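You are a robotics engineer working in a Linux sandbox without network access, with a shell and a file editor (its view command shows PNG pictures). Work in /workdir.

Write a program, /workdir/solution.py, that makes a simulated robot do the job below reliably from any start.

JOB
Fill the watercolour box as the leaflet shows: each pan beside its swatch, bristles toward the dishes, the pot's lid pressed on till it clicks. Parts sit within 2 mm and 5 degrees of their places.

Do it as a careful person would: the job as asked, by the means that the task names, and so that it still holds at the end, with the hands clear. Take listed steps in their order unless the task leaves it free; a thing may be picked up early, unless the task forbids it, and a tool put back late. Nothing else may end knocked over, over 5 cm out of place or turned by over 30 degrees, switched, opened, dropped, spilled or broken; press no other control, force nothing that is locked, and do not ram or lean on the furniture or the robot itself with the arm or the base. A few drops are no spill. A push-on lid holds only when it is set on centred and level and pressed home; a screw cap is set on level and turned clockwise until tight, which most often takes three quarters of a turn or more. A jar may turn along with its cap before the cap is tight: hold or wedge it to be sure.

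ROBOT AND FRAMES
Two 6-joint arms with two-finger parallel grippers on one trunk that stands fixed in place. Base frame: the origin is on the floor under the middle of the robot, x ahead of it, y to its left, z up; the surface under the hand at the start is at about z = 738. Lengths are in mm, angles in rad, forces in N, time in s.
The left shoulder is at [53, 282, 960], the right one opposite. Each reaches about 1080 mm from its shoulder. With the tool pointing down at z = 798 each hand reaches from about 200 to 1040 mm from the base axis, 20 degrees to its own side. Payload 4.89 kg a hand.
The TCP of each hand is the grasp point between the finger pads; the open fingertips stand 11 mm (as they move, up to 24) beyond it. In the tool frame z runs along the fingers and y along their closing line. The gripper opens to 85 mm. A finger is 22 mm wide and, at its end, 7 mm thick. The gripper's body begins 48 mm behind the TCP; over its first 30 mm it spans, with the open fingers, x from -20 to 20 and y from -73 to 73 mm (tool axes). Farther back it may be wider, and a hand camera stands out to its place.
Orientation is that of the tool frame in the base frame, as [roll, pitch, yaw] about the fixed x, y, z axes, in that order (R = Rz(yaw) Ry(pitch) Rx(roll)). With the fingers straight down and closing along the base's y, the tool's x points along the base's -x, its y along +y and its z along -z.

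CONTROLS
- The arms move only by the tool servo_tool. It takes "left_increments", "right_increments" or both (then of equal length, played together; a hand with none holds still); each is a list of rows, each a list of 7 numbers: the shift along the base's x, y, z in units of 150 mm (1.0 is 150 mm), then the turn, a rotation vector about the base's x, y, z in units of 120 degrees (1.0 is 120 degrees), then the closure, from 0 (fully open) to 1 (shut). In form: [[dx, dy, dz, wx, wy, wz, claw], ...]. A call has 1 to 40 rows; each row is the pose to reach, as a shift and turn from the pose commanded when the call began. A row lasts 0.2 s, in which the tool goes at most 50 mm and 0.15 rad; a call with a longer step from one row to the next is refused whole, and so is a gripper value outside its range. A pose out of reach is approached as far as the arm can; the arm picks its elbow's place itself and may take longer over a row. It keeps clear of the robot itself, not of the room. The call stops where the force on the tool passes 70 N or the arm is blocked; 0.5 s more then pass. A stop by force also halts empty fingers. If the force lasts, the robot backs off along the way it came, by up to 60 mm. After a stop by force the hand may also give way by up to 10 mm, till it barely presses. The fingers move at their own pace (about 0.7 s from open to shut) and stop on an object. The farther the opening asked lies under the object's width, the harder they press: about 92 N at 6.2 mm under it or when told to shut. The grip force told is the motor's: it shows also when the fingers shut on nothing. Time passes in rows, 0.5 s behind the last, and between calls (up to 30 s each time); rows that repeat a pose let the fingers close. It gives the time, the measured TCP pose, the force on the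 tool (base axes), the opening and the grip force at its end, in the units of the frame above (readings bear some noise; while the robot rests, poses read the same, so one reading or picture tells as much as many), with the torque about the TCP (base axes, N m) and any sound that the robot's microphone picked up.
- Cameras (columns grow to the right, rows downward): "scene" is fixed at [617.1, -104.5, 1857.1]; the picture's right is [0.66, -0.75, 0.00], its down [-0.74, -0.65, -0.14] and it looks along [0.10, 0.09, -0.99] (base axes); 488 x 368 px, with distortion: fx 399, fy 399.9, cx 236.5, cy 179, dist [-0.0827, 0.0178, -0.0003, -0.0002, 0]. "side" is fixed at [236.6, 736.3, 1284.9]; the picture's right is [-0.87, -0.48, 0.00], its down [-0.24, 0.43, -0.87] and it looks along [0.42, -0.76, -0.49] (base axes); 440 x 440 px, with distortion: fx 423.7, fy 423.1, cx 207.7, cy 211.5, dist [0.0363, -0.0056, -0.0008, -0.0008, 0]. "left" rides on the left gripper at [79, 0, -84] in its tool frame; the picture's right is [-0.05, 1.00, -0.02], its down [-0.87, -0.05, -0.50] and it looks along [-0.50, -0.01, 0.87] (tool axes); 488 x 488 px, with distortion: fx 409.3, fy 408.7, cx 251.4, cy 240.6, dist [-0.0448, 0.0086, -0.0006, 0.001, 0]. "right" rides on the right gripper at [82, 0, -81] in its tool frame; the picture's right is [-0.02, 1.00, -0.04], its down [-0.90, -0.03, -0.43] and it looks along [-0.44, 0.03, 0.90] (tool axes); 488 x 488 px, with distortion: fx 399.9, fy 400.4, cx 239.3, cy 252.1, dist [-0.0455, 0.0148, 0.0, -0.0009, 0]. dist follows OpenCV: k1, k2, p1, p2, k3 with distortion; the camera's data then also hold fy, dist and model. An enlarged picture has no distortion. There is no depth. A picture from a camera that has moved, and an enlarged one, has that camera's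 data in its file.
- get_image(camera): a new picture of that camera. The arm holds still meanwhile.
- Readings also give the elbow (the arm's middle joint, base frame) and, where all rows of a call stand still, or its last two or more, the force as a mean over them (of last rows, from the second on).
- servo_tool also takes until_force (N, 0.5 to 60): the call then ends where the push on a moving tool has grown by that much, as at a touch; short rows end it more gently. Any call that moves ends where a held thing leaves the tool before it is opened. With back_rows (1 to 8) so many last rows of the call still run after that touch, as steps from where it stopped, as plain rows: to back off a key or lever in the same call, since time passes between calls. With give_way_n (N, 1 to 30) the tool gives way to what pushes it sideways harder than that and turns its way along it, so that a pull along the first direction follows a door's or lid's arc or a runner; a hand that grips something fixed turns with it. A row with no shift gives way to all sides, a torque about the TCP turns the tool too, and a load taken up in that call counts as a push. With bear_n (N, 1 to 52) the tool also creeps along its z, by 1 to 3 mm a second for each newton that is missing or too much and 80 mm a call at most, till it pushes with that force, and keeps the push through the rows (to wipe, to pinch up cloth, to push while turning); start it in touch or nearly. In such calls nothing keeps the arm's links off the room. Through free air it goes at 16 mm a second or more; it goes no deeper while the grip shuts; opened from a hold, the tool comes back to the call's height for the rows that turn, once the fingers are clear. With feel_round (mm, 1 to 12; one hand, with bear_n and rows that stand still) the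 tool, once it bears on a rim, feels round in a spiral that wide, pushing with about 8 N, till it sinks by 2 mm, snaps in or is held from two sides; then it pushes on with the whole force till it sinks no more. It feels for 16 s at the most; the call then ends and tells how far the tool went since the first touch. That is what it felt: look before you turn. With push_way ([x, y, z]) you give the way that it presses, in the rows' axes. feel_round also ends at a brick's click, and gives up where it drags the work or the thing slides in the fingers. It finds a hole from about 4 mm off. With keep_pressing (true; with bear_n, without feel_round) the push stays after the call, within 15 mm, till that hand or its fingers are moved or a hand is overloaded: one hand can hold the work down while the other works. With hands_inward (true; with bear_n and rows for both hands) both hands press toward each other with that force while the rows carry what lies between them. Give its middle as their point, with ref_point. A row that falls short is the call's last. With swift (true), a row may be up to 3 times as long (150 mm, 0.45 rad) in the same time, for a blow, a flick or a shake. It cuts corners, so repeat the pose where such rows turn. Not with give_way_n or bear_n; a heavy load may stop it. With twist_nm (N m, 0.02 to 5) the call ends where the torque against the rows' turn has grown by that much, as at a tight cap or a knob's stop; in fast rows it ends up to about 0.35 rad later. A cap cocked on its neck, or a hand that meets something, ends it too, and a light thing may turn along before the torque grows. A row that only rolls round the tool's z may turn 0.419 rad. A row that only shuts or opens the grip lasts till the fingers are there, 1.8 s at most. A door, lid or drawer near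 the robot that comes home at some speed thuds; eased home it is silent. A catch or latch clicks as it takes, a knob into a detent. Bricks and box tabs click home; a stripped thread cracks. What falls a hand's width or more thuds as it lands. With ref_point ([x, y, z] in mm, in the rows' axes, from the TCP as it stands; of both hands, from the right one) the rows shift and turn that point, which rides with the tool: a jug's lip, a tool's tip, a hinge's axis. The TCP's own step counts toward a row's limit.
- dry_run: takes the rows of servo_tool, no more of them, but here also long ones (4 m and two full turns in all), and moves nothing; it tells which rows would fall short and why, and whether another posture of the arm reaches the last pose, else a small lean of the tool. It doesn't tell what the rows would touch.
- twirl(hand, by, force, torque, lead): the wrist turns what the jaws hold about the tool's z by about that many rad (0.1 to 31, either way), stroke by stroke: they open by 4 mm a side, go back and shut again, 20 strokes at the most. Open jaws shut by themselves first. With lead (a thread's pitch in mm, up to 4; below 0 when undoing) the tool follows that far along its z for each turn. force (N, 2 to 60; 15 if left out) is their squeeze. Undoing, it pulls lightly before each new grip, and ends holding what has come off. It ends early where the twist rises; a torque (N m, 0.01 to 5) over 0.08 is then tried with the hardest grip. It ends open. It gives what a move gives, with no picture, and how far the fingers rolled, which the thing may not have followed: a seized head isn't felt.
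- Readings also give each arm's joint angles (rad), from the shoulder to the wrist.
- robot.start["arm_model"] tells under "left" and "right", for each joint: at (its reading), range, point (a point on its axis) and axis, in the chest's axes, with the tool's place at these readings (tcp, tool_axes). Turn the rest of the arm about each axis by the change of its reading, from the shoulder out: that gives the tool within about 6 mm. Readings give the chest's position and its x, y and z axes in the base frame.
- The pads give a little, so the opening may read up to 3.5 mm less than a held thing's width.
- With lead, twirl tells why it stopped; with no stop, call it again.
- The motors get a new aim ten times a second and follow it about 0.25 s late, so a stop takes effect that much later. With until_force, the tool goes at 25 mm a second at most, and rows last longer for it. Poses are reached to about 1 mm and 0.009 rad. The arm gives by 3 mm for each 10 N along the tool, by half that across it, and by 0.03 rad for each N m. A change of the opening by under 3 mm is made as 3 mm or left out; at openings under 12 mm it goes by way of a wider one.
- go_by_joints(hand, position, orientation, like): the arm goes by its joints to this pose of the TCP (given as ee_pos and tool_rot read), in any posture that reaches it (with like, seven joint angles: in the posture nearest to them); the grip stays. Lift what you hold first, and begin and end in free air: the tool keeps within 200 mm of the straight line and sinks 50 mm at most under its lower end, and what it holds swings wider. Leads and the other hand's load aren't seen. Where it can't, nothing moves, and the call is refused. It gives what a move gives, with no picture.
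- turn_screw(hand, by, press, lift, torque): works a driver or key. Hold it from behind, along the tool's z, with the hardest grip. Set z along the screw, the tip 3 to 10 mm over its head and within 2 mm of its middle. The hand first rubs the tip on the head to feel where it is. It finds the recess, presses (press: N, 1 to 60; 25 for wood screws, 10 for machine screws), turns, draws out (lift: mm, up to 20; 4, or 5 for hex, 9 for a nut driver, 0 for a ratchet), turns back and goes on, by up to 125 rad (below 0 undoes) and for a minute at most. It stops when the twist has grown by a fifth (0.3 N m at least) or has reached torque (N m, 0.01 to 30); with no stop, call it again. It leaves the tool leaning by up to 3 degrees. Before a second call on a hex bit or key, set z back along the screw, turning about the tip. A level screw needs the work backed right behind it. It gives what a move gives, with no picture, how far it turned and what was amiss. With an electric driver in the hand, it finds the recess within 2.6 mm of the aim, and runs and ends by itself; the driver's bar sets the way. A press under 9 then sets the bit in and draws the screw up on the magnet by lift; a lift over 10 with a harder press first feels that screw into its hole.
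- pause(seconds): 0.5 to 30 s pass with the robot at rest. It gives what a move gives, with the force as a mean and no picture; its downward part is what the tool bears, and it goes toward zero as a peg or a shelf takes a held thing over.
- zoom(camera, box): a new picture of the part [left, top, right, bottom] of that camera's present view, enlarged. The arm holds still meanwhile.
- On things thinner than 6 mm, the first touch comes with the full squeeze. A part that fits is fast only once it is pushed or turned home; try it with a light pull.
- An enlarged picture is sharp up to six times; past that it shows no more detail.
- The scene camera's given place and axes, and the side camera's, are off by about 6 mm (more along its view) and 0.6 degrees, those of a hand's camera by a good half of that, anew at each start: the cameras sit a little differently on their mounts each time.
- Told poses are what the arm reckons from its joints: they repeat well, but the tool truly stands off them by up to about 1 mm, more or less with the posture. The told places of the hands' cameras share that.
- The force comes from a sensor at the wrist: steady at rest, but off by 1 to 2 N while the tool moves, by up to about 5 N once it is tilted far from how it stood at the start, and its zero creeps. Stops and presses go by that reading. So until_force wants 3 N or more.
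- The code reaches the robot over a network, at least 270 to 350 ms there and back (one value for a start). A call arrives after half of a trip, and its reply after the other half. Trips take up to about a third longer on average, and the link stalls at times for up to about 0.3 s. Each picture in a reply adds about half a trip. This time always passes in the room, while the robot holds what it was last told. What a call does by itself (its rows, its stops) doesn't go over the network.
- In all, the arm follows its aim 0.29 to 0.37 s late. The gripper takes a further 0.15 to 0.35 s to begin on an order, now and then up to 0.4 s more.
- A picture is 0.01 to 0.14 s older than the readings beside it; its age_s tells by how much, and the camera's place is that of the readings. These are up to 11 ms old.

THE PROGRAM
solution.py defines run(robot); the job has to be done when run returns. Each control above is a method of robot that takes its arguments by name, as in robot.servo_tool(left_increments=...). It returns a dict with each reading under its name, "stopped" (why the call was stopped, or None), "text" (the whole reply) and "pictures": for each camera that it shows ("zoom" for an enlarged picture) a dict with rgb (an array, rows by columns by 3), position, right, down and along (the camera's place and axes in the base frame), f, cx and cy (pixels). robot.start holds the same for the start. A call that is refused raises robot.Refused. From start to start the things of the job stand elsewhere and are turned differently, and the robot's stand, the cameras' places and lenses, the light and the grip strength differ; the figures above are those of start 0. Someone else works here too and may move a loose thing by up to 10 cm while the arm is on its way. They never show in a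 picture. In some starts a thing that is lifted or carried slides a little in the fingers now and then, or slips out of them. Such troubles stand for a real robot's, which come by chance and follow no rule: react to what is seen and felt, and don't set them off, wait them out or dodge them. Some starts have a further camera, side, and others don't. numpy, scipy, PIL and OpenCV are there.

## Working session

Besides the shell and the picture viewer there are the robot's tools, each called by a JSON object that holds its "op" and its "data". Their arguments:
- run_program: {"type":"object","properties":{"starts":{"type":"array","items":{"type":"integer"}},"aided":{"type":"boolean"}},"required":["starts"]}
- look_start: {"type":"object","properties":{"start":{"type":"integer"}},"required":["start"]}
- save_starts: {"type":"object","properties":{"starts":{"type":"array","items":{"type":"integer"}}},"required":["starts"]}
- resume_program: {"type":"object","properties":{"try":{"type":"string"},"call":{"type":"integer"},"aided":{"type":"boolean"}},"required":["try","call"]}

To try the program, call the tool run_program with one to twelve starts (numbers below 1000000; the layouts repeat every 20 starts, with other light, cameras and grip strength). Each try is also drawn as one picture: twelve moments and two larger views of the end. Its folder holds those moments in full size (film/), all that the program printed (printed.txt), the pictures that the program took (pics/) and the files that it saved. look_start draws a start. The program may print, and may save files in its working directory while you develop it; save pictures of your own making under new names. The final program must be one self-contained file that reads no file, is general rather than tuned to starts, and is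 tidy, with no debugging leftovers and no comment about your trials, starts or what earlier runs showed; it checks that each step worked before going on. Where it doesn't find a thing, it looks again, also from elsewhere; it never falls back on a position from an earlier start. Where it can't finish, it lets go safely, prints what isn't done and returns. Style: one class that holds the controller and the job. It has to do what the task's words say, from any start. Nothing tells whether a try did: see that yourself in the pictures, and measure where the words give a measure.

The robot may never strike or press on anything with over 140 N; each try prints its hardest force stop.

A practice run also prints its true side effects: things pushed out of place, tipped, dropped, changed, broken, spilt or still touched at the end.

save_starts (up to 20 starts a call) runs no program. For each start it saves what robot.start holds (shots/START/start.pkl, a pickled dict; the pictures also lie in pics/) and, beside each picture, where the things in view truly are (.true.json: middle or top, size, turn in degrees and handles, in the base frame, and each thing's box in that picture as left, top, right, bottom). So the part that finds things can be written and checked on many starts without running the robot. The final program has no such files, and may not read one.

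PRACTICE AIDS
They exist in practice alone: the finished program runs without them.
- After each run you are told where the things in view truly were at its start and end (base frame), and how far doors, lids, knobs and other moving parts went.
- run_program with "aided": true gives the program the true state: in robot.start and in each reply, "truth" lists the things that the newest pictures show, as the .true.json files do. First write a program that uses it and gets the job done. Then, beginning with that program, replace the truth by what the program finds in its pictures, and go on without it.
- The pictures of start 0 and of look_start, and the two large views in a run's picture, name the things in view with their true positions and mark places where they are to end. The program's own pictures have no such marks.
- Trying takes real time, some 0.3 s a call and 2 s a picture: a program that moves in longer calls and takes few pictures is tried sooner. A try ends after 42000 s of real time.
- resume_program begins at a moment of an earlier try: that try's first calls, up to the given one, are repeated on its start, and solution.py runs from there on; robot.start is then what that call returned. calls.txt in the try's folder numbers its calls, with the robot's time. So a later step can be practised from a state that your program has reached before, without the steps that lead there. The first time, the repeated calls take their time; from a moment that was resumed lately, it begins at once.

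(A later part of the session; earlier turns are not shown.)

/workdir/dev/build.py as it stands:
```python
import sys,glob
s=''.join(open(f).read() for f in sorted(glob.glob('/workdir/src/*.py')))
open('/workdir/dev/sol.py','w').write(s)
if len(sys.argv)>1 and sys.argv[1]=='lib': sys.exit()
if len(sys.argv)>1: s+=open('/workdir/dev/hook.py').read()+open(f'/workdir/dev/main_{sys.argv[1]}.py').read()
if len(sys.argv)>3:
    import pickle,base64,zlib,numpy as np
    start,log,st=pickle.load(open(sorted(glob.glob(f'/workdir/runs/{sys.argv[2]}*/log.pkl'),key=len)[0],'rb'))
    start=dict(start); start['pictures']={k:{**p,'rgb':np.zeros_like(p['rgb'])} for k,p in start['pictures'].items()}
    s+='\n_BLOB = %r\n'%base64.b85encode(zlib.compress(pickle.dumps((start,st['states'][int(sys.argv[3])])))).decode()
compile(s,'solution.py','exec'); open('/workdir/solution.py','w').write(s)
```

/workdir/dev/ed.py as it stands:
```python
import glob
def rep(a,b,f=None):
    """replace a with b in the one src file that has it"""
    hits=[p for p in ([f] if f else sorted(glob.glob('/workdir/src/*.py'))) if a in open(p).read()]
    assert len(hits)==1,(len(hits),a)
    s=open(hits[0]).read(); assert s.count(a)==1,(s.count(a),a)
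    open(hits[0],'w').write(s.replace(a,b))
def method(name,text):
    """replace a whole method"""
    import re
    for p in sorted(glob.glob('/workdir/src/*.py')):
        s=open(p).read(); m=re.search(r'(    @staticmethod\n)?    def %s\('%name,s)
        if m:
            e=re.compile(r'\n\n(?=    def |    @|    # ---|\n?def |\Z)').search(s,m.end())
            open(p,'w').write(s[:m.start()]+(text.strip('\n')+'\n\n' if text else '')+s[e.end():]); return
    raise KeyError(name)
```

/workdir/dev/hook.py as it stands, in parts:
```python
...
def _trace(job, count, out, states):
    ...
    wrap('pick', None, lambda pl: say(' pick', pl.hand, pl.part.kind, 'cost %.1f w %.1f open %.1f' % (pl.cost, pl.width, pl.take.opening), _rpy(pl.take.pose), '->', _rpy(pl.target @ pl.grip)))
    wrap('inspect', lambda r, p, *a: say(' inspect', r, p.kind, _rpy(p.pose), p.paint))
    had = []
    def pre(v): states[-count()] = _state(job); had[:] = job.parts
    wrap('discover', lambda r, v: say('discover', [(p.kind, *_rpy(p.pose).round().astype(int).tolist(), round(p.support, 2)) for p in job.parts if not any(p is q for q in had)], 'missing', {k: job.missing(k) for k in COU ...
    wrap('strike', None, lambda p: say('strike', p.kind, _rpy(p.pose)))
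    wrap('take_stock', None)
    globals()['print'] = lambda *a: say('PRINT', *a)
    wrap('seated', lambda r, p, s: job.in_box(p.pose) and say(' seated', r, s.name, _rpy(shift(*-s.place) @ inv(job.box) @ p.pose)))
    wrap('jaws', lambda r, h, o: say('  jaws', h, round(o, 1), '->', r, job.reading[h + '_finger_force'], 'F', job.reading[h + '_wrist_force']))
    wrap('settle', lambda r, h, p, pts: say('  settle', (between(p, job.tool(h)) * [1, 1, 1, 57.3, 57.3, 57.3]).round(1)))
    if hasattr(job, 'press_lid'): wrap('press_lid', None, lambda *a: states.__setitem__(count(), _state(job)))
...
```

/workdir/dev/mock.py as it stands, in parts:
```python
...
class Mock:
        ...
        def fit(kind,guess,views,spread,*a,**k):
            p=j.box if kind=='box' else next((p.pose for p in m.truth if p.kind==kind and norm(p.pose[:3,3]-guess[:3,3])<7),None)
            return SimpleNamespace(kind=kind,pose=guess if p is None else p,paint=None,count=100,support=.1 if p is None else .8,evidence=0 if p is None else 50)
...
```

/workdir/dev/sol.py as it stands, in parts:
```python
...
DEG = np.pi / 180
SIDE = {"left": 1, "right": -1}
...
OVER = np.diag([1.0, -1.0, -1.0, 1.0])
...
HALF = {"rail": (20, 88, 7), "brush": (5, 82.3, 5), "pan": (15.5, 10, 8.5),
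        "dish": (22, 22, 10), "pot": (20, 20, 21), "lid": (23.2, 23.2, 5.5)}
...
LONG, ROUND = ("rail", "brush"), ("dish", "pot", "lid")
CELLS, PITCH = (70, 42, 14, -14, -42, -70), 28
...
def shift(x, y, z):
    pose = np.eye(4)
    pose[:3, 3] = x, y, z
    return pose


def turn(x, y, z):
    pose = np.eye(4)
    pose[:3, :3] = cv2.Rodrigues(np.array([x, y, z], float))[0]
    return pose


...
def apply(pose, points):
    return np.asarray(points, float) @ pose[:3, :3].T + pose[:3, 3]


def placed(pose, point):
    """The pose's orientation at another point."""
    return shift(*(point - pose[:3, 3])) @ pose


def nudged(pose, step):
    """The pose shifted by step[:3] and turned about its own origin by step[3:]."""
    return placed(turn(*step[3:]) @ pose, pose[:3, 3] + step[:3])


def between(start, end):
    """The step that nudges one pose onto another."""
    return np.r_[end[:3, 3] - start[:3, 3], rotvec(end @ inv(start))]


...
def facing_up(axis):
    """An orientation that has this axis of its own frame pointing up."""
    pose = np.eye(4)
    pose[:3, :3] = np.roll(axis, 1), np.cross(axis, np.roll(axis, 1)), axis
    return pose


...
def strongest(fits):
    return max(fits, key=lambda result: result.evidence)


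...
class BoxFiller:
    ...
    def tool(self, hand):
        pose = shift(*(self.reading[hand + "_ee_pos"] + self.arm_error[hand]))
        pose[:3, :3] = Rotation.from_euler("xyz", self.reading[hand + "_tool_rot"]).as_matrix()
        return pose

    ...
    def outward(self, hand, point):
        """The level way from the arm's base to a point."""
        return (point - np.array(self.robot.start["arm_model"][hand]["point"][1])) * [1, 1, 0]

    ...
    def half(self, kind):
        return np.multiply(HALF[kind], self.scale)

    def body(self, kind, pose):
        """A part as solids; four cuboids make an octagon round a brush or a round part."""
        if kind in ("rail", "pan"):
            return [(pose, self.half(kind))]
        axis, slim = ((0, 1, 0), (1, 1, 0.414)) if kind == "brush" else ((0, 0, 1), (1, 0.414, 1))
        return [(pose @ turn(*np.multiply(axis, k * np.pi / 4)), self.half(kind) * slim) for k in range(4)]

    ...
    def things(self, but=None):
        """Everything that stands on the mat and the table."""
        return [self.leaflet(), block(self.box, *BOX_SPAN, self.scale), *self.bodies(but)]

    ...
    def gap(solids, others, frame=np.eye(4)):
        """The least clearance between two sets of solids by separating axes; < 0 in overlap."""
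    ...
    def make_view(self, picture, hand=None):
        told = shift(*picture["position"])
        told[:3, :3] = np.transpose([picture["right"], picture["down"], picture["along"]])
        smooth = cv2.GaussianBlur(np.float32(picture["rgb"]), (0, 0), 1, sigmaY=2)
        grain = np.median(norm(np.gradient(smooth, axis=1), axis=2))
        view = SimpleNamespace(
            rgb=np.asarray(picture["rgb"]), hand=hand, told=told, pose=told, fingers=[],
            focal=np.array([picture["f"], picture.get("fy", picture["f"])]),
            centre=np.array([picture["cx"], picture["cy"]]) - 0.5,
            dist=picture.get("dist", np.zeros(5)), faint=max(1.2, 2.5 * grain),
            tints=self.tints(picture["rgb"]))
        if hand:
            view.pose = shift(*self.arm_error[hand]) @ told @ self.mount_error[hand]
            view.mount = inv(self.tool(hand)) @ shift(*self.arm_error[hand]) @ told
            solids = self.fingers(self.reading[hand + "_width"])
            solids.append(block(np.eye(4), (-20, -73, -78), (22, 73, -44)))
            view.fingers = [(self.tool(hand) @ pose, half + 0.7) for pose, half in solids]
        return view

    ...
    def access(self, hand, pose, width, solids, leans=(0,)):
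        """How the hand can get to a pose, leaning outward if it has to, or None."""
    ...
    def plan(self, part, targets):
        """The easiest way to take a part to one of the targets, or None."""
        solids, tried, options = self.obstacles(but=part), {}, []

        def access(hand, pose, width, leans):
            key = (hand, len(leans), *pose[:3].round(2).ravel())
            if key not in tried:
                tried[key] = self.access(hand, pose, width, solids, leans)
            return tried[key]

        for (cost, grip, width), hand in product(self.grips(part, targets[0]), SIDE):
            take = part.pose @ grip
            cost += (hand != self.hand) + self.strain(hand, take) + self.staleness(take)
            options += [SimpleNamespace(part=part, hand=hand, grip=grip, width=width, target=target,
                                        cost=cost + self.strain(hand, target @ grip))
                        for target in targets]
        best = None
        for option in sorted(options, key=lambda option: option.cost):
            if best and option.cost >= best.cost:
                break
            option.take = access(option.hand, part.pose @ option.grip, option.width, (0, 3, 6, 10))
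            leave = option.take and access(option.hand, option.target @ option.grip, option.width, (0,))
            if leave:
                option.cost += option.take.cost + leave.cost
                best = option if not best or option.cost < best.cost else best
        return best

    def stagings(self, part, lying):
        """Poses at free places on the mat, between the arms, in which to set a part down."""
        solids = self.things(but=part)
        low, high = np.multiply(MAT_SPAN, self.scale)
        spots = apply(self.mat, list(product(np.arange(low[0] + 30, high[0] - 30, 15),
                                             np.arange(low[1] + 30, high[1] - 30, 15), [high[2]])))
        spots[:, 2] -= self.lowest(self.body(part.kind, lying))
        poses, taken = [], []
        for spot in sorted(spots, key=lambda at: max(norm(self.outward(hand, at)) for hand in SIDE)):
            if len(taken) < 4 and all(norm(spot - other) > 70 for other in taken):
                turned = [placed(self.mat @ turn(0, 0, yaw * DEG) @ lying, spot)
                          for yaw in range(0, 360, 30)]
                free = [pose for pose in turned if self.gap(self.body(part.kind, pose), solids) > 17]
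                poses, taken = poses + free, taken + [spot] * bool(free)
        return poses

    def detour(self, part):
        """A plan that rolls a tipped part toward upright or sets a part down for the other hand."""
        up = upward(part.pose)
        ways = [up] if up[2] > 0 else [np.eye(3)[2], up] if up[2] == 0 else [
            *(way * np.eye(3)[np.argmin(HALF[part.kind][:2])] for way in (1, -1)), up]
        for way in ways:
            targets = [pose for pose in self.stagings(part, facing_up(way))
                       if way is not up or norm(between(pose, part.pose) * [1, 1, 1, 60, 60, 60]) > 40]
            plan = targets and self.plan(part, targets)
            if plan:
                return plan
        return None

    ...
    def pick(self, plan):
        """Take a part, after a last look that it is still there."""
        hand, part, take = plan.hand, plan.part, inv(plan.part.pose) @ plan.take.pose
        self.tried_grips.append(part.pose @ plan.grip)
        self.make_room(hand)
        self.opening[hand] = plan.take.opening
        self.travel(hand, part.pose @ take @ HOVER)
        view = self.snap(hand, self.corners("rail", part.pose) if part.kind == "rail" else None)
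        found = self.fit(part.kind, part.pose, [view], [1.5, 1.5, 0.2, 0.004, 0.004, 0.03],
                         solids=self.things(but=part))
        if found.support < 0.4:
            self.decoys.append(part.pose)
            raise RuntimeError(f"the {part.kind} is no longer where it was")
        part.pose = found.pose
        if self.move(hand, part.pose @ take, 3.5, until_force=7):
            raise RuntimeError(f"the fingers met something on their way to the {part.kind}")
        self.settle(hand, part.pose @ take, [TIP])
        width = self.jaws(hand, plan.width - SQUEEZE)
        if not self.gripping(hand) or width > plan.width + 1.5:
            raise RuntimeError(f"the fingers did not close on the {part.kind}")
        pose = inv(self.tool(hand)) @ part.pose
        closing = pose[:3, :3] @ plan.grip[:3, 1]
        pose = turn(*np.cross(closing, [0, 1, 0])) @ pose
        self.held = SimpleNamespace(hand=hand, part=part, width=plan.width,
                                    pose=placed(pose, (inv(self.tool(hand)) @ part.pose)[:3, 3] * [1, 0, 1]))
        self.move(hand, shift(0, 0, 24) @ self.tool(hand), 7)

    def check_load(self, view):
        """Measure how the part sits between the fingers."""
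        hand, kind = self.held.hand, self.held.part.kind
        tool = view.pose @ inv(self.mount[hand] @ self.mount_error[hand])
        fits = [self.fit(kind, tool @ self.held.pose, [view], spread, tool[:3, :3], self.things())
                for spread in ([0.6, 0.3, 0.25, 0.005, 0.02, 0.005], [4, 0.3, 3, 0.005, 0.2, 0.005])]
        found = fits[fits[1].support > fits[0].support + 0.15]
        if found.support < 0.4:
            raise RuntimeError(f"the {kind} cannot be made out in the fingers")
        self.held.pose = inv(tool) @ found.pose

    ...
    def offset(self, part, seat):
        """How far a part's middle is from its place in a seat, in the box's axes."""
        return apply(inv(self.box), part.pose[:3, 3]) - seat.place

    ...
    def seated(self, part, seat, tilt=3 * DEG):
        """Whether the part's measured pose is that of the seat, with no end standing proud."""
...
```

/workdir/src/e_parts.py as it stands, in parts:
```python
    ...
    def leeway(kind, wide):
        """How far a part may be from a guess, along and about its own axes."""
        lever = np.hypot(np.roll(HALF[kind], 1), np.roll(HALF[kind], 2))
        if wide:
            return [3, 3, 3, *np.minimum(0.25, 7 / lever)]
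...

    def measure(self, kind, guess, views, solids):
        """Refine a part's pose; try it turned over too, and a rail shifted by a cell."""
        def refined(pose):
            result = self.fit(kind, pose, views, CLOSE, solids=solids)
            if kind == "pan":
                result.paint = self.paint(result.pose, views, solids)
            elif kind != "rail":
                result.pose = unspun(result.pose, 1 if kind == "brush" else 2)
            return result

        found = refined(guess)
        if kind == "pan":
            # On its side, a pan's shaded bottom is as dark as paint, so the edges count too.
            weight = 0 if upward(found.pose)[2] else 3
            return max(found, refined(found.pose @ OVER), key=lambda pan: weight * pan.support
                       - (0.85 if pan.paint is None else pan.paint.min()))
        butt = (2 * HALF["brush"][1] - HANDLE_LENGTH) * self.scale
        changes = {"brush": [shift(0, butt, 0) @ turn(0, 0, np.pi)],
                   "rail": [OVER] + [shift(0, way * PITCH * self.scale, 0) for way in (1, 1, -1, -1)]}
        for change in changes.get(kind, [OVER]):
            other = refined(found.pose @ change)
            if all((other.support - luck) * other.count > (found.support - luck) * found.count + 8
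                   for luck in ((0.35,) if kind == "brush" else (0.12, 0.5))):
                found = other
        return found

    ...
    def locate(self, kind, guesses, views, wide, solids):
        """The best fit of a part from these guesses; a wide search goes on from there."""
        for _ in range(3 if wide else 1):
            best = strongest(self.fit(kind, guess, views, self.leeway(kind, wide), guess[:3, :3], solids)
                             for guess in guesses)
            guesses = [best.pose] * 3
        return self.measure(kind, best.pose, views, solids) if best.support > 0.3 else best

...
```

```bash
cd /workdir && awk 'length>100{print FILENAME":"FNR": "length": "$0}' src/*.py | sed 's/^src\///'; python dev/build.py lib; python -m pyflakes dev/sol.py 2>&1 | head; python - <<'EOF'
import re
s=open('/workdir/dev/sol.py').read()
for n in re.findall(r'def (\w+)\(',s)+re.findall(r'^([A-Z_]+) =',s,re.M):
    if len(re.findall(r'\b'+n+r'\b',s))<2: print('unused',n)
EOF
```

```text
a_head.py:49: 102: GRIP_OFFSETS = {"rail": (0, 7, -7, 30, -30), "brush": (34, 0, 17, 50, 62, -17), "pan": (0, 2.5, -2.5)}
b_arm.py:76: 105:             if norm((apply(tool, points) - apply(pose, points)) * [1, 1, 0.5], axis=1).max() < tolerance:
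b_arm.py:181: 107:         return [(pose @ turn(*np.multiply(axis, k * np.pi / 4)), self.half(kind) * slim) for k in range(4)]
c_see.py:247: 101:         found = steps + crest * 0.5 * (after - before) / np.maximum(2 * slope - before - after, 1e-6)
c_see.py:290: 104:             pose, total, matched = nudged(pose, basis @ steps[best]), total + steps[best], matched[best]
c_see.py:292: 101:                                support=float(matched.mean()), evidence=float((matched - 0.35).sum()))
c_see.py:331: 102:         for index in zip(*np.nonzero((scores == ndimage.maximum_filter(scores, 7)) & (scores > 0.2))):
c_see.py:344: 103:         span = 2 * np.pi if kind == "box" else 0.01 if kind in ROUND and resting[2, 2] > 0.9 else np.pi
c_see.py:347: 103:         hits = [(score, shift(*grid[index][:2], 0) @ turn(0, 0, yaw) @ resting) for outline in outlines
d_box.py:7: 102:         return strongest(self.fit("box", guess, views, [1, 1, 0.2, 0, 0, 0.003]) for guess in guesses)
d_box.py:62: 103:                 view.pose = shift(*self.arm_error[view.hand]) @ view.told @ self.mount_error[view.hand]
d_box.py:118: 101:         """List the seats in the leaflet's order; in a row, the cell beside a brush rest is first."""
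e_parts.py:18: 101:         one, two = (np.c_[at[:3, :3] * HALF[kind] @ at[:3, :3].T, at[:3, 3]] for at in (pose, other))
e_parts.py:23: 104:         return any((np.abs(apply(inv(other.pose), part.pose[:3, 3])) < self.half(part.kind) + 1.5).all()
e_parts.py:94: 102:                    "rail": [OVER] + [shift(0, way * PITCH * self.scale, 0) for way in (1, 1, -1, -1)]}
e_parts.py:137: 105:             best = strongest(self.fit(kind, guess, views, self.leeway(kind, wide), guess[:3, :3], solids)
e_parts.py:240: 101:         for angles in ((0, 0, 20), (0, 0, -20), (0, 28, 0), (60, 0, -10), (-60, 0, 10), (0, -15, 0)):
f_plan.py:53: 106:         steps = [inv(tried) @ pose for tried in self.tried_grips if norm(tried[:3, 3] - pose[:3, 3]) < 30]
f_plan.py:92: 104:             leave = option.take and access(option.hand, option.target @ option.grip, option.width, (0,))
f_plan.py:106: 101:         for spot in sorted(spots, key=lambda at: max(norm(self.outward(hand, at)) for hand in SIDE)):
f_plan.py:110: 101:                 free = [pose for pose in turned if self.gap(self.body(part.kind, pose), solids) > 17]
f_plan.py:121: 103:                        if way is not up or norm(between(pose, part.pose) * [1, 1, 1, 60, 60, 60]) > 40]
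g_hand.py:27: 109:                                     pose=placed(pose, (inv(self.tool(hand)) @ part.pose)[:3, 3] * [1, 0, 1]))
g_hand.py:35: 101:                 for spread in ([0.6, 0.3, 0.25, 0.005, 0.02, 0.005], [4, 0.3, 3, 0.005, 0.2, 0.005])]
h_job.py:22: 102:         return level and norm(offset[:2]) < 1.8 and (seat.kind in ROUND or abs(np.sin(yaw)) < 4 * DEG)
h_job.py:55: 101:         """Press on the lid's middle with the fingertips, ever harder; returns whether it clicked."""
h_job.py:75: 104:         kept = [id(part) for part, home in chosen if part and (home is seat or self.seated(part, home))]
h_job.py:98: 102:         """Check all that the views show: reopen upset seats, strike lost parts, find missing ones."""
h_job.py:152: 101:         """Work at the first empty seat till none is left; returns False if one uses up its turns."""
python3.13: No module named pyflakes
unused __init__
```

```bash
cd /workdir && python - <<'EOF'
import sys; sys.path.insert(0,'dev')
from ed import *
rep('''(34, 0, 17, 50, 62, -17), "pan": (0, 2.5, -2.5)}''','''(34, 0, 17, 50, 62, -17),
                "pan": (0, 2.5, -2.5)}''')
rep('''            if norm((apply(tool, points) - apply(pose, points)) * [1, 1, 0.5], axis=1).max() < tolerance:
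''','''            misses = (apply(tool, points) - apply(pose, points)) * [1, 1, 0.5]
            if norm(misses, axis=1).max() < tolerance:
''')
rep('''        return [(pose @ turn(*np.multiply(axis, k * np.pi / 4)), self.half(kind) * slim) for k in range(4)]
''','''        return [(pose @ turn(*np.multiply(axis, k * np.pi / 4)), self.half(kind) * slim)
                for k in range(4)]
''')
rep('''        found = steps + crest * 0.5 * (after - before) / np.maximum(2 * slope - before - after, 1e-6)
''','''        sharpness = np.maximum(2 * slope - before - after, 1e-6)
        found = steps + crest * 0.5 * (after - before) / sharpness
''')
rep('''            pose, total, matched = nudged(pose, basis @ steps[best]), total + steps[best], matched[best]
''','''            pose = nudged(pose, basis @ steps[best])
            total, matched = total + steps[best], matched[best]
''')
rep('''support=float(matched.mean()), evidence=float((matched - 0.35).sum()))''','''support=float(matched.mean()),
                               evidence=float((matched - 0.35).sum()))''')
rep('''        for index in zip(*np.nonzero((scores == ndimage.maximum_filter(scores, 7)) & (scores > 0.2))):
''','''        peaks = (scores == ndimage.maximum_filter(scores, 7)) & (scores > 0.2)
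        for index in zip(*np.nonzero(peaks)):
''')
rep('''        span = 2 * np.pi if kind == "box" else 0.01 if kind in ROUND and resting[2, 2] > 0.9 else np.pi
''','''        circular = kind in ROUND and resting[2, 2] > 0.9
        span = 2 * np.pi if kind == "box" else 0.01 if circular else np.pi
''')
rep('''@ turn(0, 0, yaw) @ resting) for outline in outlines
''','''@ turn(0, 0, yaw) @ resting)
                for outline in outlines
''')
rep('''        return strongest(self.fit("box", guess, views, [1, 1, 0.2, 0, 0, 0.003]) for guess in guesses)
''','''        return strongest(self.fit("box", guess, views, [1, 1, 0.2, 0, 0, 0.003])
                         for guess in guesses)
''')
rep('''                view.pose = shift(*self.arm_error[view.hand]) @ view.told @ self.mount_error[view.hand]
''','''                view.pose = self.corrected(view)
''')
rep('''            view.pose = shift(*self.arm_error[hand]) @ told @ self.mount_error[hand]
''','''            view.pose = self.corrected(view)
''')
rep('''    @staticmethod
    def project(view, points):''','''    def corrected(self, view):
        """The calibrated pose of the hand camera that took a view."""
        return shift(*self.arm_error[view.hand]) @ view.told @ self.mount_error[view.hand]

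    @staticmethod
    def project(view, points):''')
rep('''List the seats in the leaflet's order; in a row, the cell beside a brush rest is first.''','''List the seats in the leaflet's order; each row begins beside the brush rest.''')
rep('''        one, two = (np.c_[at[:3, :3] * HALF[kind] @ at[:3, :3].T, at[:3, 3]] for at in (pose, other))
''','''        one, two = (np.c_[at[:3, :3] * HALF[kind] @ at[:3, :3].T, at[:3, 3]]
                    for at in (pose, other))
''')
rep('''        return any((np.abs(apply(inv(other.pose), part.pose[:3, 3])) < self.half(part.kind) + 1.5).all()
''','''        bounds = self.half(part.kind) + 1.5
        return any((np.abs(apply(inv(other.pose), part.pose[:3, 3])) < bounds).all()
''')
rep('''        changes = {"brush": [shift(0, butt, 0) @ turn(0, 0, np.pi)],
                   "rail": [OVER] + [shift(0, way * PITCH * self.scale, 0) for way in (1, 1, -1, -1)]}
''','''        by_cells = [shift(0, way * PITCH * self.scale, 0) for way in (1, 1, -1, -1)]
        changes = {"brush": [shift(0, butt, 0) @ turn(0, 0, np.pi)], "rail": [OVER] + by_cells}
''')
rep('''        for _ in range(3 if wide else 1):
            best = strongest(self.fit(kind, guess, views, self.leeway(kind, wide), guess[:3, :3], solids)
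''','''        spread = self.leeway(kind, wide)
        for _ in range(3 if wide else 1):
            best = strongest(self.fit(kind, guess, views, spread, guess[:3, :3], solids)
''')
rep('''        for angles in ((0, 0, 20), (0, 0, -20), (0, 28, 0), (60, 0, -10), (-60, 0, 10), (0, -15, 0)):
''','''        for angles in ((0, 0, 20), (0, 0, -20), (0, 28, 0),
                       (60, 0, -10), (-60, 0, 10), (0, -15, 0)):
''')
rep('''for tried in self.tried_grips if norm(tried[:3, 3] - pose[:3, 3]) < 30]''','''for tried in self.tried_grips
                 if norm(tried[:3, 3] - pose[:3, 3]) < 30]''')
rep('''            option.take = access(option.hand, part.pose @ option.grip, option.width, (0, 3, 6, 10))
            leave = option.take and access(option.hand, option.target @ option.grip, option.width, (0,))
''','''            option.take = access(option, part.pose @ option.grip, (0, 3, 6, 10))
            leave = option.take and access(option, option.target @ option.grip, (0,))
''')
rep('''        def access(hand, pose, width, leans):
            key = (hand, len(leans), *pose[:3].round(2).ravel())
            if key not in tried:
                tried[key] = self.access(hand, pose, width, solids, leans)
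''','''        def access(option, pose, leans):
            key = (option.hand, len(leans), *pose[:3].round(2).ravel())
            if key not in tried:
                tried[key] = self.access(option.hand, pose, option.width, solids, leans)
''')
rep('''        poses, taken = [], []
        for spot in sorted(spots, key=lambda at: max(norm(self.outward(hand, at)) for hand in SIDE)):
''','''        reach = np.maximum(*(norm(self.outward(hand, spots), axis=1) for hand in SIDE))
        poses, taken = [], []
        for spot in spots[reach.argsort()]:
''')
rep('''                free = [pose for pose in turned if self.gap(self.body(part.kind, pose), solids) > 17]
''','''                free = [pose for pose in turned
                        if self.gap(self.body(part.kind, pose), solids) > 17]
''')
rep('''            targets = [pose for pose in self.stagings(part, facing_up(way))
                       if way is not up or norm(between(pose, part.pose) * [1, 1, 1, 60, 60, 60]) > 40]
''','''            targets = [pose for pose in self.stagings(part, facing_up(way)) if way is not up
                       or norm(between(pose, part.pose) * [1, 1, 1, 60, 60, 60]) > 40]
''')
rep('''        closing = pose[:3, :3] @ plan.grip[:3, 1]
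        pose = turn(*np.cross(closing, [0, 1, 0])) @ pose
        self.held = SimpleNamespace(hand=hand, part=part, width=plan.width,
                                    pose=placed(pose, (inv(self.tool(hand)) @ part.pose)[:3, 3] * [1, 0, 1]))
''','''        squared = turn(*np.cross(pose[:3, :3] @ plan.grip[:3, 1], [0, 1, 0])) @ pose
        centred = placed(squared, pose[:3, 3] * [1, 0, 1])
        self.held = SimpleNamespace(hand=hand, part=part, width=plan.width, pose=centred)
''')
rep('''        fits = [self.fit(kind, tool @ self.held.pose, [view], spread, tool[:3, :3], self.things())
                for spread in ([0.6, 0.3, 0.25, 0.005, 0.02, 0.005], [4, 0.3, 3, 0.005, 0.2, 0.005])]
        found = fits[fits[1].support > fits[0].support + 0.15]
''','''        firm, slid = (
            self.fit(kind, tool @ self.held.pose, [view], spread, tool[:3, :3], self.things())
            for spread in ([0.6, 0.3, 0.25, 0.005, 0.02, 0.005], [4, 0.3, 3, 0.005, 0.2, 0.005]))
        found = slid if slid.support > firm.support + 0.15 else firm
''')
rep('''        return level and norm(offset[:2]) < 1.8 and (seat.kind in ROUND or abs(np.sin(yaw)) < 4 * DEG)
''','''        square = seat.kind in ROUND or abs(np.sin(yaw)) < 4 * DEG
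        return level and square and norm(offset[:2]) < 1.8
''')
rep('''Press on the lid's middle with the fingertips, ever harder; returns whether it clicked.''','''Press on the lid's middle with the fingertips, ever harder; returns if it clicked.'''.replace("Press on the lid's middle with the fingertips, ever harder; returns if it clicked.","Press the lid home with the fingertips, ever harder; returns whether it clicked."))
rep('''        kept = [id(part) for part, home in chosen if part and (home is seat or self.seated(part, home))]
''','''        kept = [id(part) for part, home in chosen
                if part and (home is seat or self.seated(part, home))]
''')
rep('''Check all that the views show: reopen upset seats, strike lost parts, find missing ones.''','''Go through the views: reopen upset seats, strike lost parts and find missing ones.''')
rep('''Work at the first empty seat till none is left; returns False if one uses up its turns.''','''Work at the first empty seat till none is left; False if one uses up its turns.''')
EOF
awk 'length>100{print FILENAME":"FNR": "length": "$0}' src/*.py; python dev/build.py drop && timeout 500 python dev/mock.py 016_start2 016_start34 2>&1 | tail -8 | cut -c1-200
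```

```text
    if seat and support > 0.4 and self.seated(part, seat, 8 * DEG):
                                  ~~~~~~~~~~~^^^^^^^^^^^^^^^^^^^^^
  File "/workdir/solution.py", line 1642, in g
    if after: after(r, *a, **k)
              ~~~~~^^^^^^^^^^^^
TypeError: _trace.<locals>.<lambda>() takes 3 positional arguments but 4 were given

#229 t=567 FAIL recover _trace.<locals>.<lambda>() takes 3 positional arguments but 4 were cpu 4 calls 229 t 566.5999999999998
```

```bash
cd /workdir && sed -i "s/wrap('seated', lambda r, p, s:/wrap('seated', lambda r, p, s, *a:/" dev/hook.py && python dev/build.py drop && timeout 500 python dev/mock.py 016_start2 016_start34 2>&1 | tail -8 | cut -c1-200
```

```text
/workdir/solution.py:1642: UserWarning: Gimbal lock detected. Setting third angle to zero since it is not possible to uniquely determine all angles.
  if after: after(r, *a, **k)
/workdir/solution.py:1642: UserWarning: Gimbal lock detected. Setting third angle to zero since it is not possible to uniquely determine all angles.
  if after: after(r, *a, **k)
016_start34 #594 t=1545 PRINT The box is filled. cpu 22 calls 594 t 1544.8000000000022
016_start2 #661 t=1660 PRINT The box is filled. cpu 23 calls 661 t 1660.0000000000048
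```

{"op": "run_program", "data": {"starts": [1,3,34,108,100,110,117,107], "aided": true}}

```text
start 1: the program ran to its end; ended at 2034 s after 932 calls; force stops 0; side effects: none; picture: runs/022_start1/film.png
truly, at the start (base frame, mm): pan rail middle [952.0, 240.0, 753.0], turned -110.0 degrees; pan rail middle [838.0, 187.0, 753.0], turned 77.0 degrees; blue paint pan middle [801.0, -310.0, 754.0], turned 134.0 degrees; red paint pan middle [656.0, -227.0, 754.0], turned -39.0 degrees; black paint pan middle [718.0, -423.0, 754.0], turned -48.0 degrees; beige paint pan middle [709.0, -522.0, 744.0], turned 105.0 degrees; yellow paint pan middle [680.0, -317.0, 754.0], turned 118.0 degrees; teal paint pan middle [654.0, -385.0, 754.0], turned -16.0 degrees; pink paint pan middle [852.0, -418.0, 754.0], turned -83.0 degrees; brown paint pan middle [740.0, -455.0, 754.0], turned 42.0 degrees; green paint pan middle [754.0, -270.0, 754.0], turned 149.0 degrees; grey paint pan middle [741.0, -336.0, 754.0], turned 89.0 degrees; orange paint pan middle [819.0, -471.0, 754.0], turned -16.0 degrees; purple paint pan middle [801.0, -364.0, 754.0], turned 19.0 degrees; paint dish middle [881.0, -318.0, 756.0], turned -8.0 degrees; paint dish middle [916.0, -418.0, 756.0], turned -175.0 degrees
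truly, at the end (base frame, mm): pan rail middle [744.0, -60.0, 766.0], turned 89.0 degrees; pan rail middle [835.0, -63.0, 766.0], turned -92.0 degrees; blue paint pan middle [835.0, -49.0, 773.0], turned -91.0 degrees; red paint pan middle [744.0, -46.0, 773.0], turned 89.0 degrees; black paint pan middle [833.0, -131.0, 773.0], turned 89.0 degrees; beige paint pan middle [742.0, -128.0, 773.0], turned 89.0 degrees; yellow paint pan middle [746.0, 7.0, 773.0], turned 89.0 degrees; teal paint pan middle [836.0, -22.0, 773.0], turned 87.0 degrees; pink paint pan middle [744.0, -74.0, 773.0], turned -91.0 degrees; brown paint pan middle [834.0, -76.0, 773.0], turned 89.0 degrees; green paint pan middle [837.0, 5.0, 773.0], turned 88.0 degrees; grey paint pan middle [834.0, -104.0, 773.0], turned 89.0 degrees; orange paint pan middle [744.0, -19.0, 773.0], turned 89.0 degrees; purple paint pan middle [742.0, -101.0, 773.0], turned 89.0 degrees; paint dish middle [785.0, -200.0, 767.0], turned -63.0 degrees; paint dish middle [734.0, -198.0, 767.0], turned -143.0 degrees
#932 t=2034 PRINT The box is filled. cpu 300 calls 932 t 2033.7

start 3: the program ran to its end; ended at 875 s after 367 calls; force stops 0; side effects: none; picture: runs/022_start3/film.png
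truly, at the start (base frame, mm): pan rail middle [793.0, 374.0, 763.0], turned 104.0 degrees; pan rail middle [691.0, 371.0, 763.0], turned 111.0 degrees; blue paint pan middle [545.0, -178.0, 754.0], turned -97.0 degrees; red paint pan middle [558.0, -247.0, 754.0], turned 163.0 degrees; black paint pan middle [560.0, -370.0, 754.0], turned -151.0 degrees; beige paint pan middle [772.0, -267.0, 764.0], turned 13.0 degrees; yellow paint pan middle [748.0, -228.0, 764.0], turned -48.0 degrees; teal paint pan middle [616.0, -394.0, 764.0], turned -30.0 degrees; pink paint pan middle [707.0, -262.0, 764.0], turned 112.0 degrees; brown paint pan middle [753.0, -314.0, 764.0], turned 70.0 degrees; green paint pan middle [702.0, -313.0, 764.0], turned -56.0 degrees; grey paint pan middle [673.0, -227.0, 764.0], turned -116.0 degrees; orange paint pan middle [715.0, -376.0, 764.0], turned 135.0 degrees; purple paint pan middle [734.0, -434.0, 756.0], turned 73.0 degrees; paint dish middle [850.0, -201.0, 766.0], turned 172.0 degrees; paint dish middle [855.0, -289.0, 766.0], turned -175.0 degrees
truly, at the end (base frame, mm): pan rail middle [749.0, 24.0, 776.0], turned 97.0 degrees; pan rail middle [658.0, 14.0, 776.0], turned 96.0 degrees; blue paint pan middle [545.0, -178.0, 754.0], turned -97.0 degrees; red paint pan middle [558.0, -247.0, 754.0], turned 163.0 degrees; black paint pan middle [560.0, -370.0, 754.0], turned -151.0 degrees; beige paint pan middle [772.0, -267.0, 764.0], turned 13.0 degrees; yellow paint pan middle [748.0, -228.0, 764.0], turned -47.0 degrees; teal paint pan middle [616.0, -394.0, 764.0], turned -30.0 degrees; pink paint pan middle [707.0, -262.0, 764.0], turned 112.0 degrees; brown paint pan middle [753.0, -314.0, 764.0], turned 70.0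 degrees; green paint pan middle [702.0, -313.0, 764.0], turned -56.0 degrees; grey paint pan middle [673.0, -227.0, 764.0], turned -116.0 degrees; orange paint pan middle [715.0, -376.0, 764.0], turned 135.0 degrees; purple paint pan middle [734.0, -434.0, 756.0], turned 73.0 degrees; paint dish middle [850.0, -201.0, 766.0], turned 172.0 degrees; paint dish middle [855.0, -289.0, 766.0], turned -175.0 degrees
#367 t=874 PRINT Not done: near brush, far pan 4, far pan 1, far pan 2, far pan 3, far pan cpu 297 calls 367 t 874.4

start 34: the program ran to its end; ended at 2266 s after 1103 calls; force stops 0; side effects: none; picture: runs/022_start34/film.png
truly, at the start (base frame, mm): pan rail middle [870.0, 221.0, 754.0], turned 89.0 degrees; pan rail middle [799.0, 220.0, 754.0], turned 87.0 degrees; blue paint pan middle [630.0, -236.0, 745.0], turned 163.0 degrees; red paint pan middle [650.0, -343.0, 750.0], turned -59.0 degrees; black paint pan middle [830.0, -280.0, 754.0], turned -100.0 degrees; beige paint pan middle [611.0, -426.0, 745.0], turned 78.0 degrees; yellow paint pan middle [802.0, -359.0, 754.0], turned 15.0 degrees; teal paint pan middle [757.0, -303.0, 754.0], turned -91.0 degrees; pink paint pan middle [740.0, -253.0, 754.0], turned 146.0 degrees; brown paint pan middle [770.0, -456.0, 747.0], turned -133.0 degrees; green paint pan middle [845.0, -224.0, 754.0], turned 121.0 degrees; grey paint pan middle [850.0, -347.0, 754.0], turned -50.0 degrees; orange paint pan middle [687.0, -375.0, 754.0], turned 69.0 degrees; purple paint pan middle [830.0, -455.0, 747.0], turned 60.0 degrees; paint dish middle [914.0, -245.0, 756.0], turned 147.0 degrees; paint dish middle [921.0, -350.0, 756.0], turned -17.0 degrees
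truly, at the end (base frame, mm): pan rail middle [745.0, -29.0, 766.0], turned -86.0 degrees; pan rail middle [833.0, -22.0, 766.0], turned -86.0 degrees; blue paint pan middle [832.0, -9.0, 773.0], turned -86.0 degrees; red paint pan middle [744.0, -15.0, 773.0], turned 94.0 degrees; black paint pan middle [838.0, -87.0, 773.0], turned -86.0 degrees; beige paint pan middle [749.0, -94.0, 773.0], turned -86.0 degrees; yellow paint pan middle [740.0, 36.0, 773.0], turned 94.0 degrees; teal paint pan middle [830.0, 16.0, 773.0], turned -86.0 degrees; pink paint pan middle [746.0, -42.0, 773.0], turned 94.0 degrees; brown paint pan middle [834.0, -35.0, 773.0], turned 94.0 degrees; green paint pan middle [828.0, 43.0, 773.0], turned 94.0 degrees; grey paint pan middle [835.0, -62.0, 773.0], turned 95.0 degrees; orange paint pan middle [742.0, 11.0, 773.0], turned 94.0 degrees; purple paint pan middle [747.0, -68.0, 773.0], turned -86.0 degrees; paint dish middle [798.0, -159.0, 767.0], turned 151.0 degrees; paint dish middle [750.0, -162.0, 767.0], turned -7.0 degrees
#1103 t=2266 PRINT The box is filled. cpu 270 calls 1103 t 2265.8

start 108: the program ran to its end; ended at 2117 s after 1140 calls; force stops 0; side effects: none; picture: runs/022_start108/film.png
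truly, at the start (base frame, mm): pan rail middle [897.0, 227.0, 752.0], turned 90.0 degrees; pan rail middle [791.0, 232.0, 752.0], turned 79.0 degrees; blue paint pan middle [718.0, -264.0, 753.0], turned 173.0 degrees; red paint pan middle [575.0, -298.0, 753.0], turned -11.0 degrees; black paint pan middle [512.0, -344.0, 743.0], turned -45.0 degrees; beige paint pan middle [545.0, -410.0, 743.0], turned -70.0 degrees; yellow paint pan middle [754.0, -370.0, 753.0], turned 33.0 degrees; teal paint pan middle [734.0, -330.0, 753.0], turned -141.0 degrees; pink paint pan middle [658.0, -318.0, 753.0], turned 104.0 degrees; brown paint pan middle [662.0, -420.0, 743.0], turned -55.0 degrees; green paint pan middle [747.0, -210.0, 753.0], turned 34.0 degrees; grey paint pan middle [695.0, -216.0, 753.0], turned -173.0 degrees; orange paint pan middle [604.0, -189.0, 753.0], turned 85.0 degrees; purple paint pan middle [682.0, -279.0, 753.0], turned -161.0 degrees; paint dish middle [820.0, -234.0, 755.0], turned -144.0 degrees; paint dish middle [843.0, -368.0, 755.0], turned -166.0 degrees
truly, at the end (base frame, mm): pan rail middle [711.0, 31.0, 779.0], turned 82.0 degrees; pan rail middle [797.0, 2.0, 764.0], turned -96.0 degrees; blue paint pan middle [718.0, -264.0, 753.0], turned 173.0 degrees; red paint pan middle [575.0, -298.0, 753.0], turned -11.0 degrees; black paint pan middle [512.0, -344.0, 743.0], turned -45.0 degrees; beige paint pan middle [545.0, -410.0, 743.0], turned -70.0 degrees; yellow paint pan middle [754.0, -370.0, 753.0], turned 33.0 degrees; teal paint pan middle [734.0, -330.0, 753.0], turned -141.0 degrees; pink paint pan middle [658.0, -318.0, 753.0], turned 104.0 degrees; brown paint pan middle [662.0, -420.0, 743.0], turned -55.0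 degrees; green paint pan middle [747.0, -210.0, 753.0], turned 34.0 degrees; grey paint pan middle [695.0, -216.0, 753.0], turned -173.0 degrees; orange paint pan middle [604.0, -189.0, 753.0], turned 85.0 degrees; purple paint pan middle [682.0, -279.0, 753.0], turned -161.0 degrees; paint dish middle [820.0, -234.0, 755.0], turned -144.0 degrees; paint dish middle [843.0, -368.0, 755.0], turned -166.0 degrees
#1140 t=2117 PRINT Not done: near rail, far brush, near brush, far pan 4, far pan 1, far p cpu 923 calls 1140 t 2117.1

start 100: the program ran to its end; ended at 2407 s after 1117 calls; force stops 0; side effects: none; picture: runs/022_start100/film.png
truly, at the start (base frame, mm): pan rail middle [842.0, 276.0, 755.0], turned -135.0 degrees; pan rail middle [740.0, 288.0, 755.0], turned 73.0 degrees; blue paint pan middle [646.0, -219.0, 756.0], turned 79.0 degrees; red paint pan middle [564.0, -274.0, 756.0], turned -33.0 degrees; black paint pan middle [595.0, -347.0, 756.0], turned -90.0 degrees; beige paint pan middle [618.0, -430.0, 756.0], turned -156.0 degrees; yellow paint pan middle [574.0, -188.0, 756.0], turned 165.0 degrees; teal paint pan middle [749.0, -274.0, 756.0], turned -128.0 degrees; pink paint pan middle [664.0, -347.0, 756.0], turned -90.0 degrees; brown paint pan middle [709.0, -365.0, 756.0], turned 113.0 degrees; green paint pan middle [754.0, -424.0, 756.0], turned 137.0 degrees; grey paint pan middle [687.0, -234.0, 756.0], turned -31.0 degrees; orange paint pan middle [682.0, -399.0, 756.0], turned -136.0 degrees; purple paint pan middle [663.0, -272.0, 756.0], turned 11.0 degrees; paint dish middle [826.0, -234.0, 758.0], turned -36.0 degrees; paint dish middle [846.0, -386.0, 758.0], turned -66.0 degrees
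truly, at the end (base frame, mm): pan rail middle [660.0, -5.0, 767.0], turned 90.0 degrees; pan rail middle [752.0, -5.0, 767.0], turned -90.0 degrees; blue paint pan middle [752.0, 8.0, 775.0], turned 90.0 degrees; red paint pan middle [660.0, 8.0, 775.0], turned 90.0 degrees; black paint pan middle [752.0, -74.0, 775.0], turned 90.0 degrees; beige paint pan middle [659.0, -74.0, 775.0], turned -90.0 degrees; yellow paint pan middle [660.0, 63.0, 775.0], turned 90.0 degrees; teal paint pan middle [752.0, 36.0, 775.0], turned -90.0 degrees; pink paint pan middle [659.0, -19.0, 775.0], turned -90.0 degrees; brown paint pan middle [751.0, -19.0, 775.0], turned 90.0 degrees; green paint pan middle [752.0, 63.0, 775.0], turned 90.0 degrees; grey paint pan middle [752.0, -46.0, 775.0], turned 90.0 degrees; orange paint pan middle [660.0, 36.0, 775.0], turned -90.0 degrees; purple paint pan middle [660.0, -46.0, 775.0], turned 90.0 degrees; paint dish middle [706.0, -144.0, 768.0], turned -20.0 degrees; paint dish middle [654.0, -144.0, 768.0], turned -46.0 degrees
#1117 t=2407 PRINT Not done: near brush, far pan 1, far pan 2, far pan 5, far pan 6, middl cpu 880 calls 1117 t 2406.9

start 110: the program ran to its end; ended at 1698 s after 852 calls; force stops 0; side effects: none; picture: runs/022_start110/film.png
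truly, at the start (base frame, mm): pan rail middle [945.0, 323.0, 745.0], turned 151.0 degrees; pan rail middle [796.0, 389.0, 747.0], turned -61.0 degrees; blue paint pan middle [774.0, -397.0, 748.0], turned -58.0 degrees; red paint pan middle [626.0, -249.0, 738.0], turned 1.0 degrees; black paint pan middle [623.0, -328.0, 740.0], turned 173.0 degrees; beige paint pan middle [631.0, -389.0, 743.0], turned 122.0 degrees; yellow paint pan middle [806.0, -320.0, 748.0], turned 143.0 degrees; teal paint pan middle [775.0, -194.0, 748.0], turned -157.0 degrees; pink paint pan middle [832.0, -276.0, 748.0], turned 62.0 degrees; brown paint pan middle [746.0, -324.0, 748.0], turned -4.0 degrees; green paint pan middle [879.0, -381.0, 748.0], turned 99.0 degrees; grey paint pan middle [744.0, -269.0, 748.0], turned -175.0 degrees; orange paint pan middle [654.0, -117.0, 748.0], turned -54.0 degrees; purple paint pan middle [837.0, -193.0, 748.0], turned -35.0 degrees; paint dish middle [922.0, -119.0, 750.0], turned -8.0 degrees; paint dish middle [903.0, -316.0, 750.0], turned -15.0 degrees
truly, at the end (base frame, mm): pan rail middle [827.0, 39.0, 760.0], turned 93.0 degrees; pan rail middle [734.0, 34.0, 760.0], turned -87.0 degrees; blue paint pan middle [826.0, 53.0, 768.0], turned 93.0 degrees; red paint pan middle [734.0, 48.0, 768.0], turned 93.0 degrees; black paint pan middle [831.0, -31.0, 768.0], turned -87.0 degrees; beige paint pan middle [738.0, -35.0, 768.0], turned -87.0 degrees; yellow paint pan middle [730.0, 104.0, 768.0], turned 93.0 degrees; teal paint pan middle [825.0, 80.0, 768.0], turned -87.0 degrees; pink paint pan middle [735.0, 20.0, 768.0], turned -87.0 degrees; brown paint pan middle [828.0, 25.0, 768.0], turned -87.0 degrees; green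 paint pan middle [823.0, 108.0, 768.0], turned 93.0 degrees; grey paint pan middle [829.0, -3.0, 768.0], turned -87.0 degrees; orange paint pan middle [732.0, 76.0, 768.0], turned 93.0 degrees; purple paint pan middle [736.0, -8.0, 768.0], turned 93.0 degrees; paint dish middle [789.0, -105.0, 761.0], turned 4.0 degrees; paint dish middle [735.0, -108.0, 761.0], turned 10.0 degrees
#852 t=1698 PRINT The box is filled. cpu 156 calls 852 t 1697.8

start 117: the program ran to its end; ended at 3910 s after 2059 calls; force stops 0; side effects: none; picture: runs/022_start117/film.png
truly, at the start (base frame, mm): pan rail middle [770.0, 226.0, 761.0], turned 108.0 degrees; pan rail middle [688.0, 224.0, 761.0], turned 100.0 degrees; blue paint pan middle [530.0, -389.0, 762.0], turned -83.0 degrees; red paint pan middle [480.0, -317.0, 752.0], turned -86.0 degrees; black paint pan middle [649.0, -316.0, 762.0], turned 70.0 degrees; beige paint pan middle [630.0, -266.0, 762.0], turned -78.0 degrees; yellow paint pan middle [691.0, -346.0, 762.0], turned -33.0 degrees; teal paint pan middle [547.0, -345.0, 762.0], turned -22.0 degrees; pink paint pan middle [531.0, -233.0, 762.0], turned -121.0 degrees; brown paint pan middle [630.0, -415.0, 762.0], turned -89.0 degrees; green paint pan middle [625.0, -353.0, 762.0], turned 165.0 degrees; grey paint pan middle [731.0, -290.0, 762.0], turned 52.0 degrees; orange paint pan middle [678.0, -284.0, 762.0], turned 10.0 degrees; purple paint pan middle [731.0, -433.0, 762.0], turned -141.0 degrees; paint dish middle [800.0, -269.0, 764.0], turned -137.0 degrees; paint dish middle [759.0, -360.0, 764.0], turned -79.0 degrees
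truly, at the end (base frame, mm): pan rail middle [623.0, -25.0, 773.0], turned 90.0 degrees; pan rail middle [713.0, -25.0, 773.0], turned 90.0 degrees; blue paint pan middle [714.0, -12.0, 781.0], turned 90.0 degrees; red paint pan middle [623.0, -11.0, 781.0], turned 90.0 degrees; black paint pan middle [714.0, -91.0, 781.0], turned 90.0 degrees; beige paint pan middle [623.0, -92.0, 781.0], turned 90.0 degrees; yellow paint pan middle [623.0, 42.0, 781.0], turned 90.0 degrees; teal paint pan middle [713.0, 16.0, 781.0], turned 90.0 degrees; pink paint pan middle [623.0, -38.0, 781.0], turned -90.0 degrees; brown paint pan middle [714.0, -38.0, 781.0], turned -89.0 degrees; green paint pan middle [713.0, 42.0, 781.0], turned 91.0 degrees; grey paint pan middle [714.0, -65.0, 781.0], turned 91.0 degrees; orange paint pan middle [622.0, 15.0, 781.0], turned -90.0 degrees; purple paint pan middle [623.0, -65.0, 781.0], turned -89.0 degrees; paint dish middle [669.0, -161.0, 774.0], turned -115.0 degrees; paint dish middle [619.0, -161.0, 774.0], turned -60.0 degrees
#2059 t=3910 PRINT Not done: lid cpu 594 calls 2059 t 3909.5

start 107: the program ran to its end; ended at 1868 s after 941 calls; force stops 0; side effects: none; picture: runs/022_start107/film.png
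truly, at the start (base frame, mm): pan rail middle [838.0, 322.0, 763.0], turned 13.0 degrees; pan rail middle [723.0, 262.0, 763.0], turned 100.0 degrees; blue paint pan middle [440.0, -230.0, 755.0], turned -89.0 degrees; red paint pan middle [526.0, -323.0, 764.0], turned 78.0 degrees; black paint pan middle [600.0, -236.0, 764.0], turned 28.0 degrees; beige paint pan middle [686.0, -402.0, 764.0], turned -115.0 degrees; yellow paint pan middle [573.0, -404.0, 764.0], turned 164.0 degrees; teal paint pan middle [527.0, -271.0, 764.0], turned 51.0 degrees; pink paint pan middle [505.0, -364.0, 764.0], turned 86.0 degrees; brown paint pan middle [605.0, -352.0, 764.0], turned 50.0 degrees; green paint pan middle [694.0, -277.0, 764.0], turned 18.0 degrees; grey paint pan middle [574.0, -285.0, 764.0], turned -122.0 degrees; orange paint pan middle [661.0, -225.0, 764.0], turned 172.0 degrees; purple paint pan middle [678.0, -339.0, 764.0], turned 52.0 degrees; paint dish middle [783.0, -205.0, 766.0], turned 98.0 degrees; paint dish middle [747.0, -367.0, 766.0], turned 75.0 degrees
truly, at the end (base frame, mm): pan rail middle [617.0, 5.0, 776.0], turned -95.0 degrees; pan rail middle [709.0, -3.0, 776.0], turned 85.0 degrees; blue paint pan middle [710.0, 10.0, 784.0], turned -95.0 degrees; red paint pan middle [618.0, 18.0, 784.0], turned 85.0 degrees; black paint pan middle [703.0, -72.0, 784.0], turned 85.0 degrees; beige paint pan middle [611.0, -64.0, 784.0], turned -95.0 degrees; yellow paint pan middle [623.0, 73.0, 784.0], turned 85.0 degrees; teal paint pan middle [712.0, 38.0, 784.0], turned 85.0 degrees; pink paint pan middle [616.0, -9.0, 784.0], turned 85.0 degrees; brown paint pan middle [708.0, -16.0, 784.0], turned 85.0 degrees; green paint pan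 middle [715.0, 65.0, 784.0], turned 85.0 degrees; grey paint pan middle [705.0, -44.0, 784.0], turned -95.0 degrees; orange paint pan middle [621.0, 46.0, 784.0], turned -95.0 degrees; purple paint pan middle [613.0, -36.0, 784.0], turned 85.0 degrees; paint dish middle [651.0, -138.0, 777.0], turned 93.0 degrees; paint dish middle [599.0, -134.0, 777.0], turned 100.0 degrees
#941 t=1868 PRINT The box is filled. cpu 308 calls 941 t 1867.9
```

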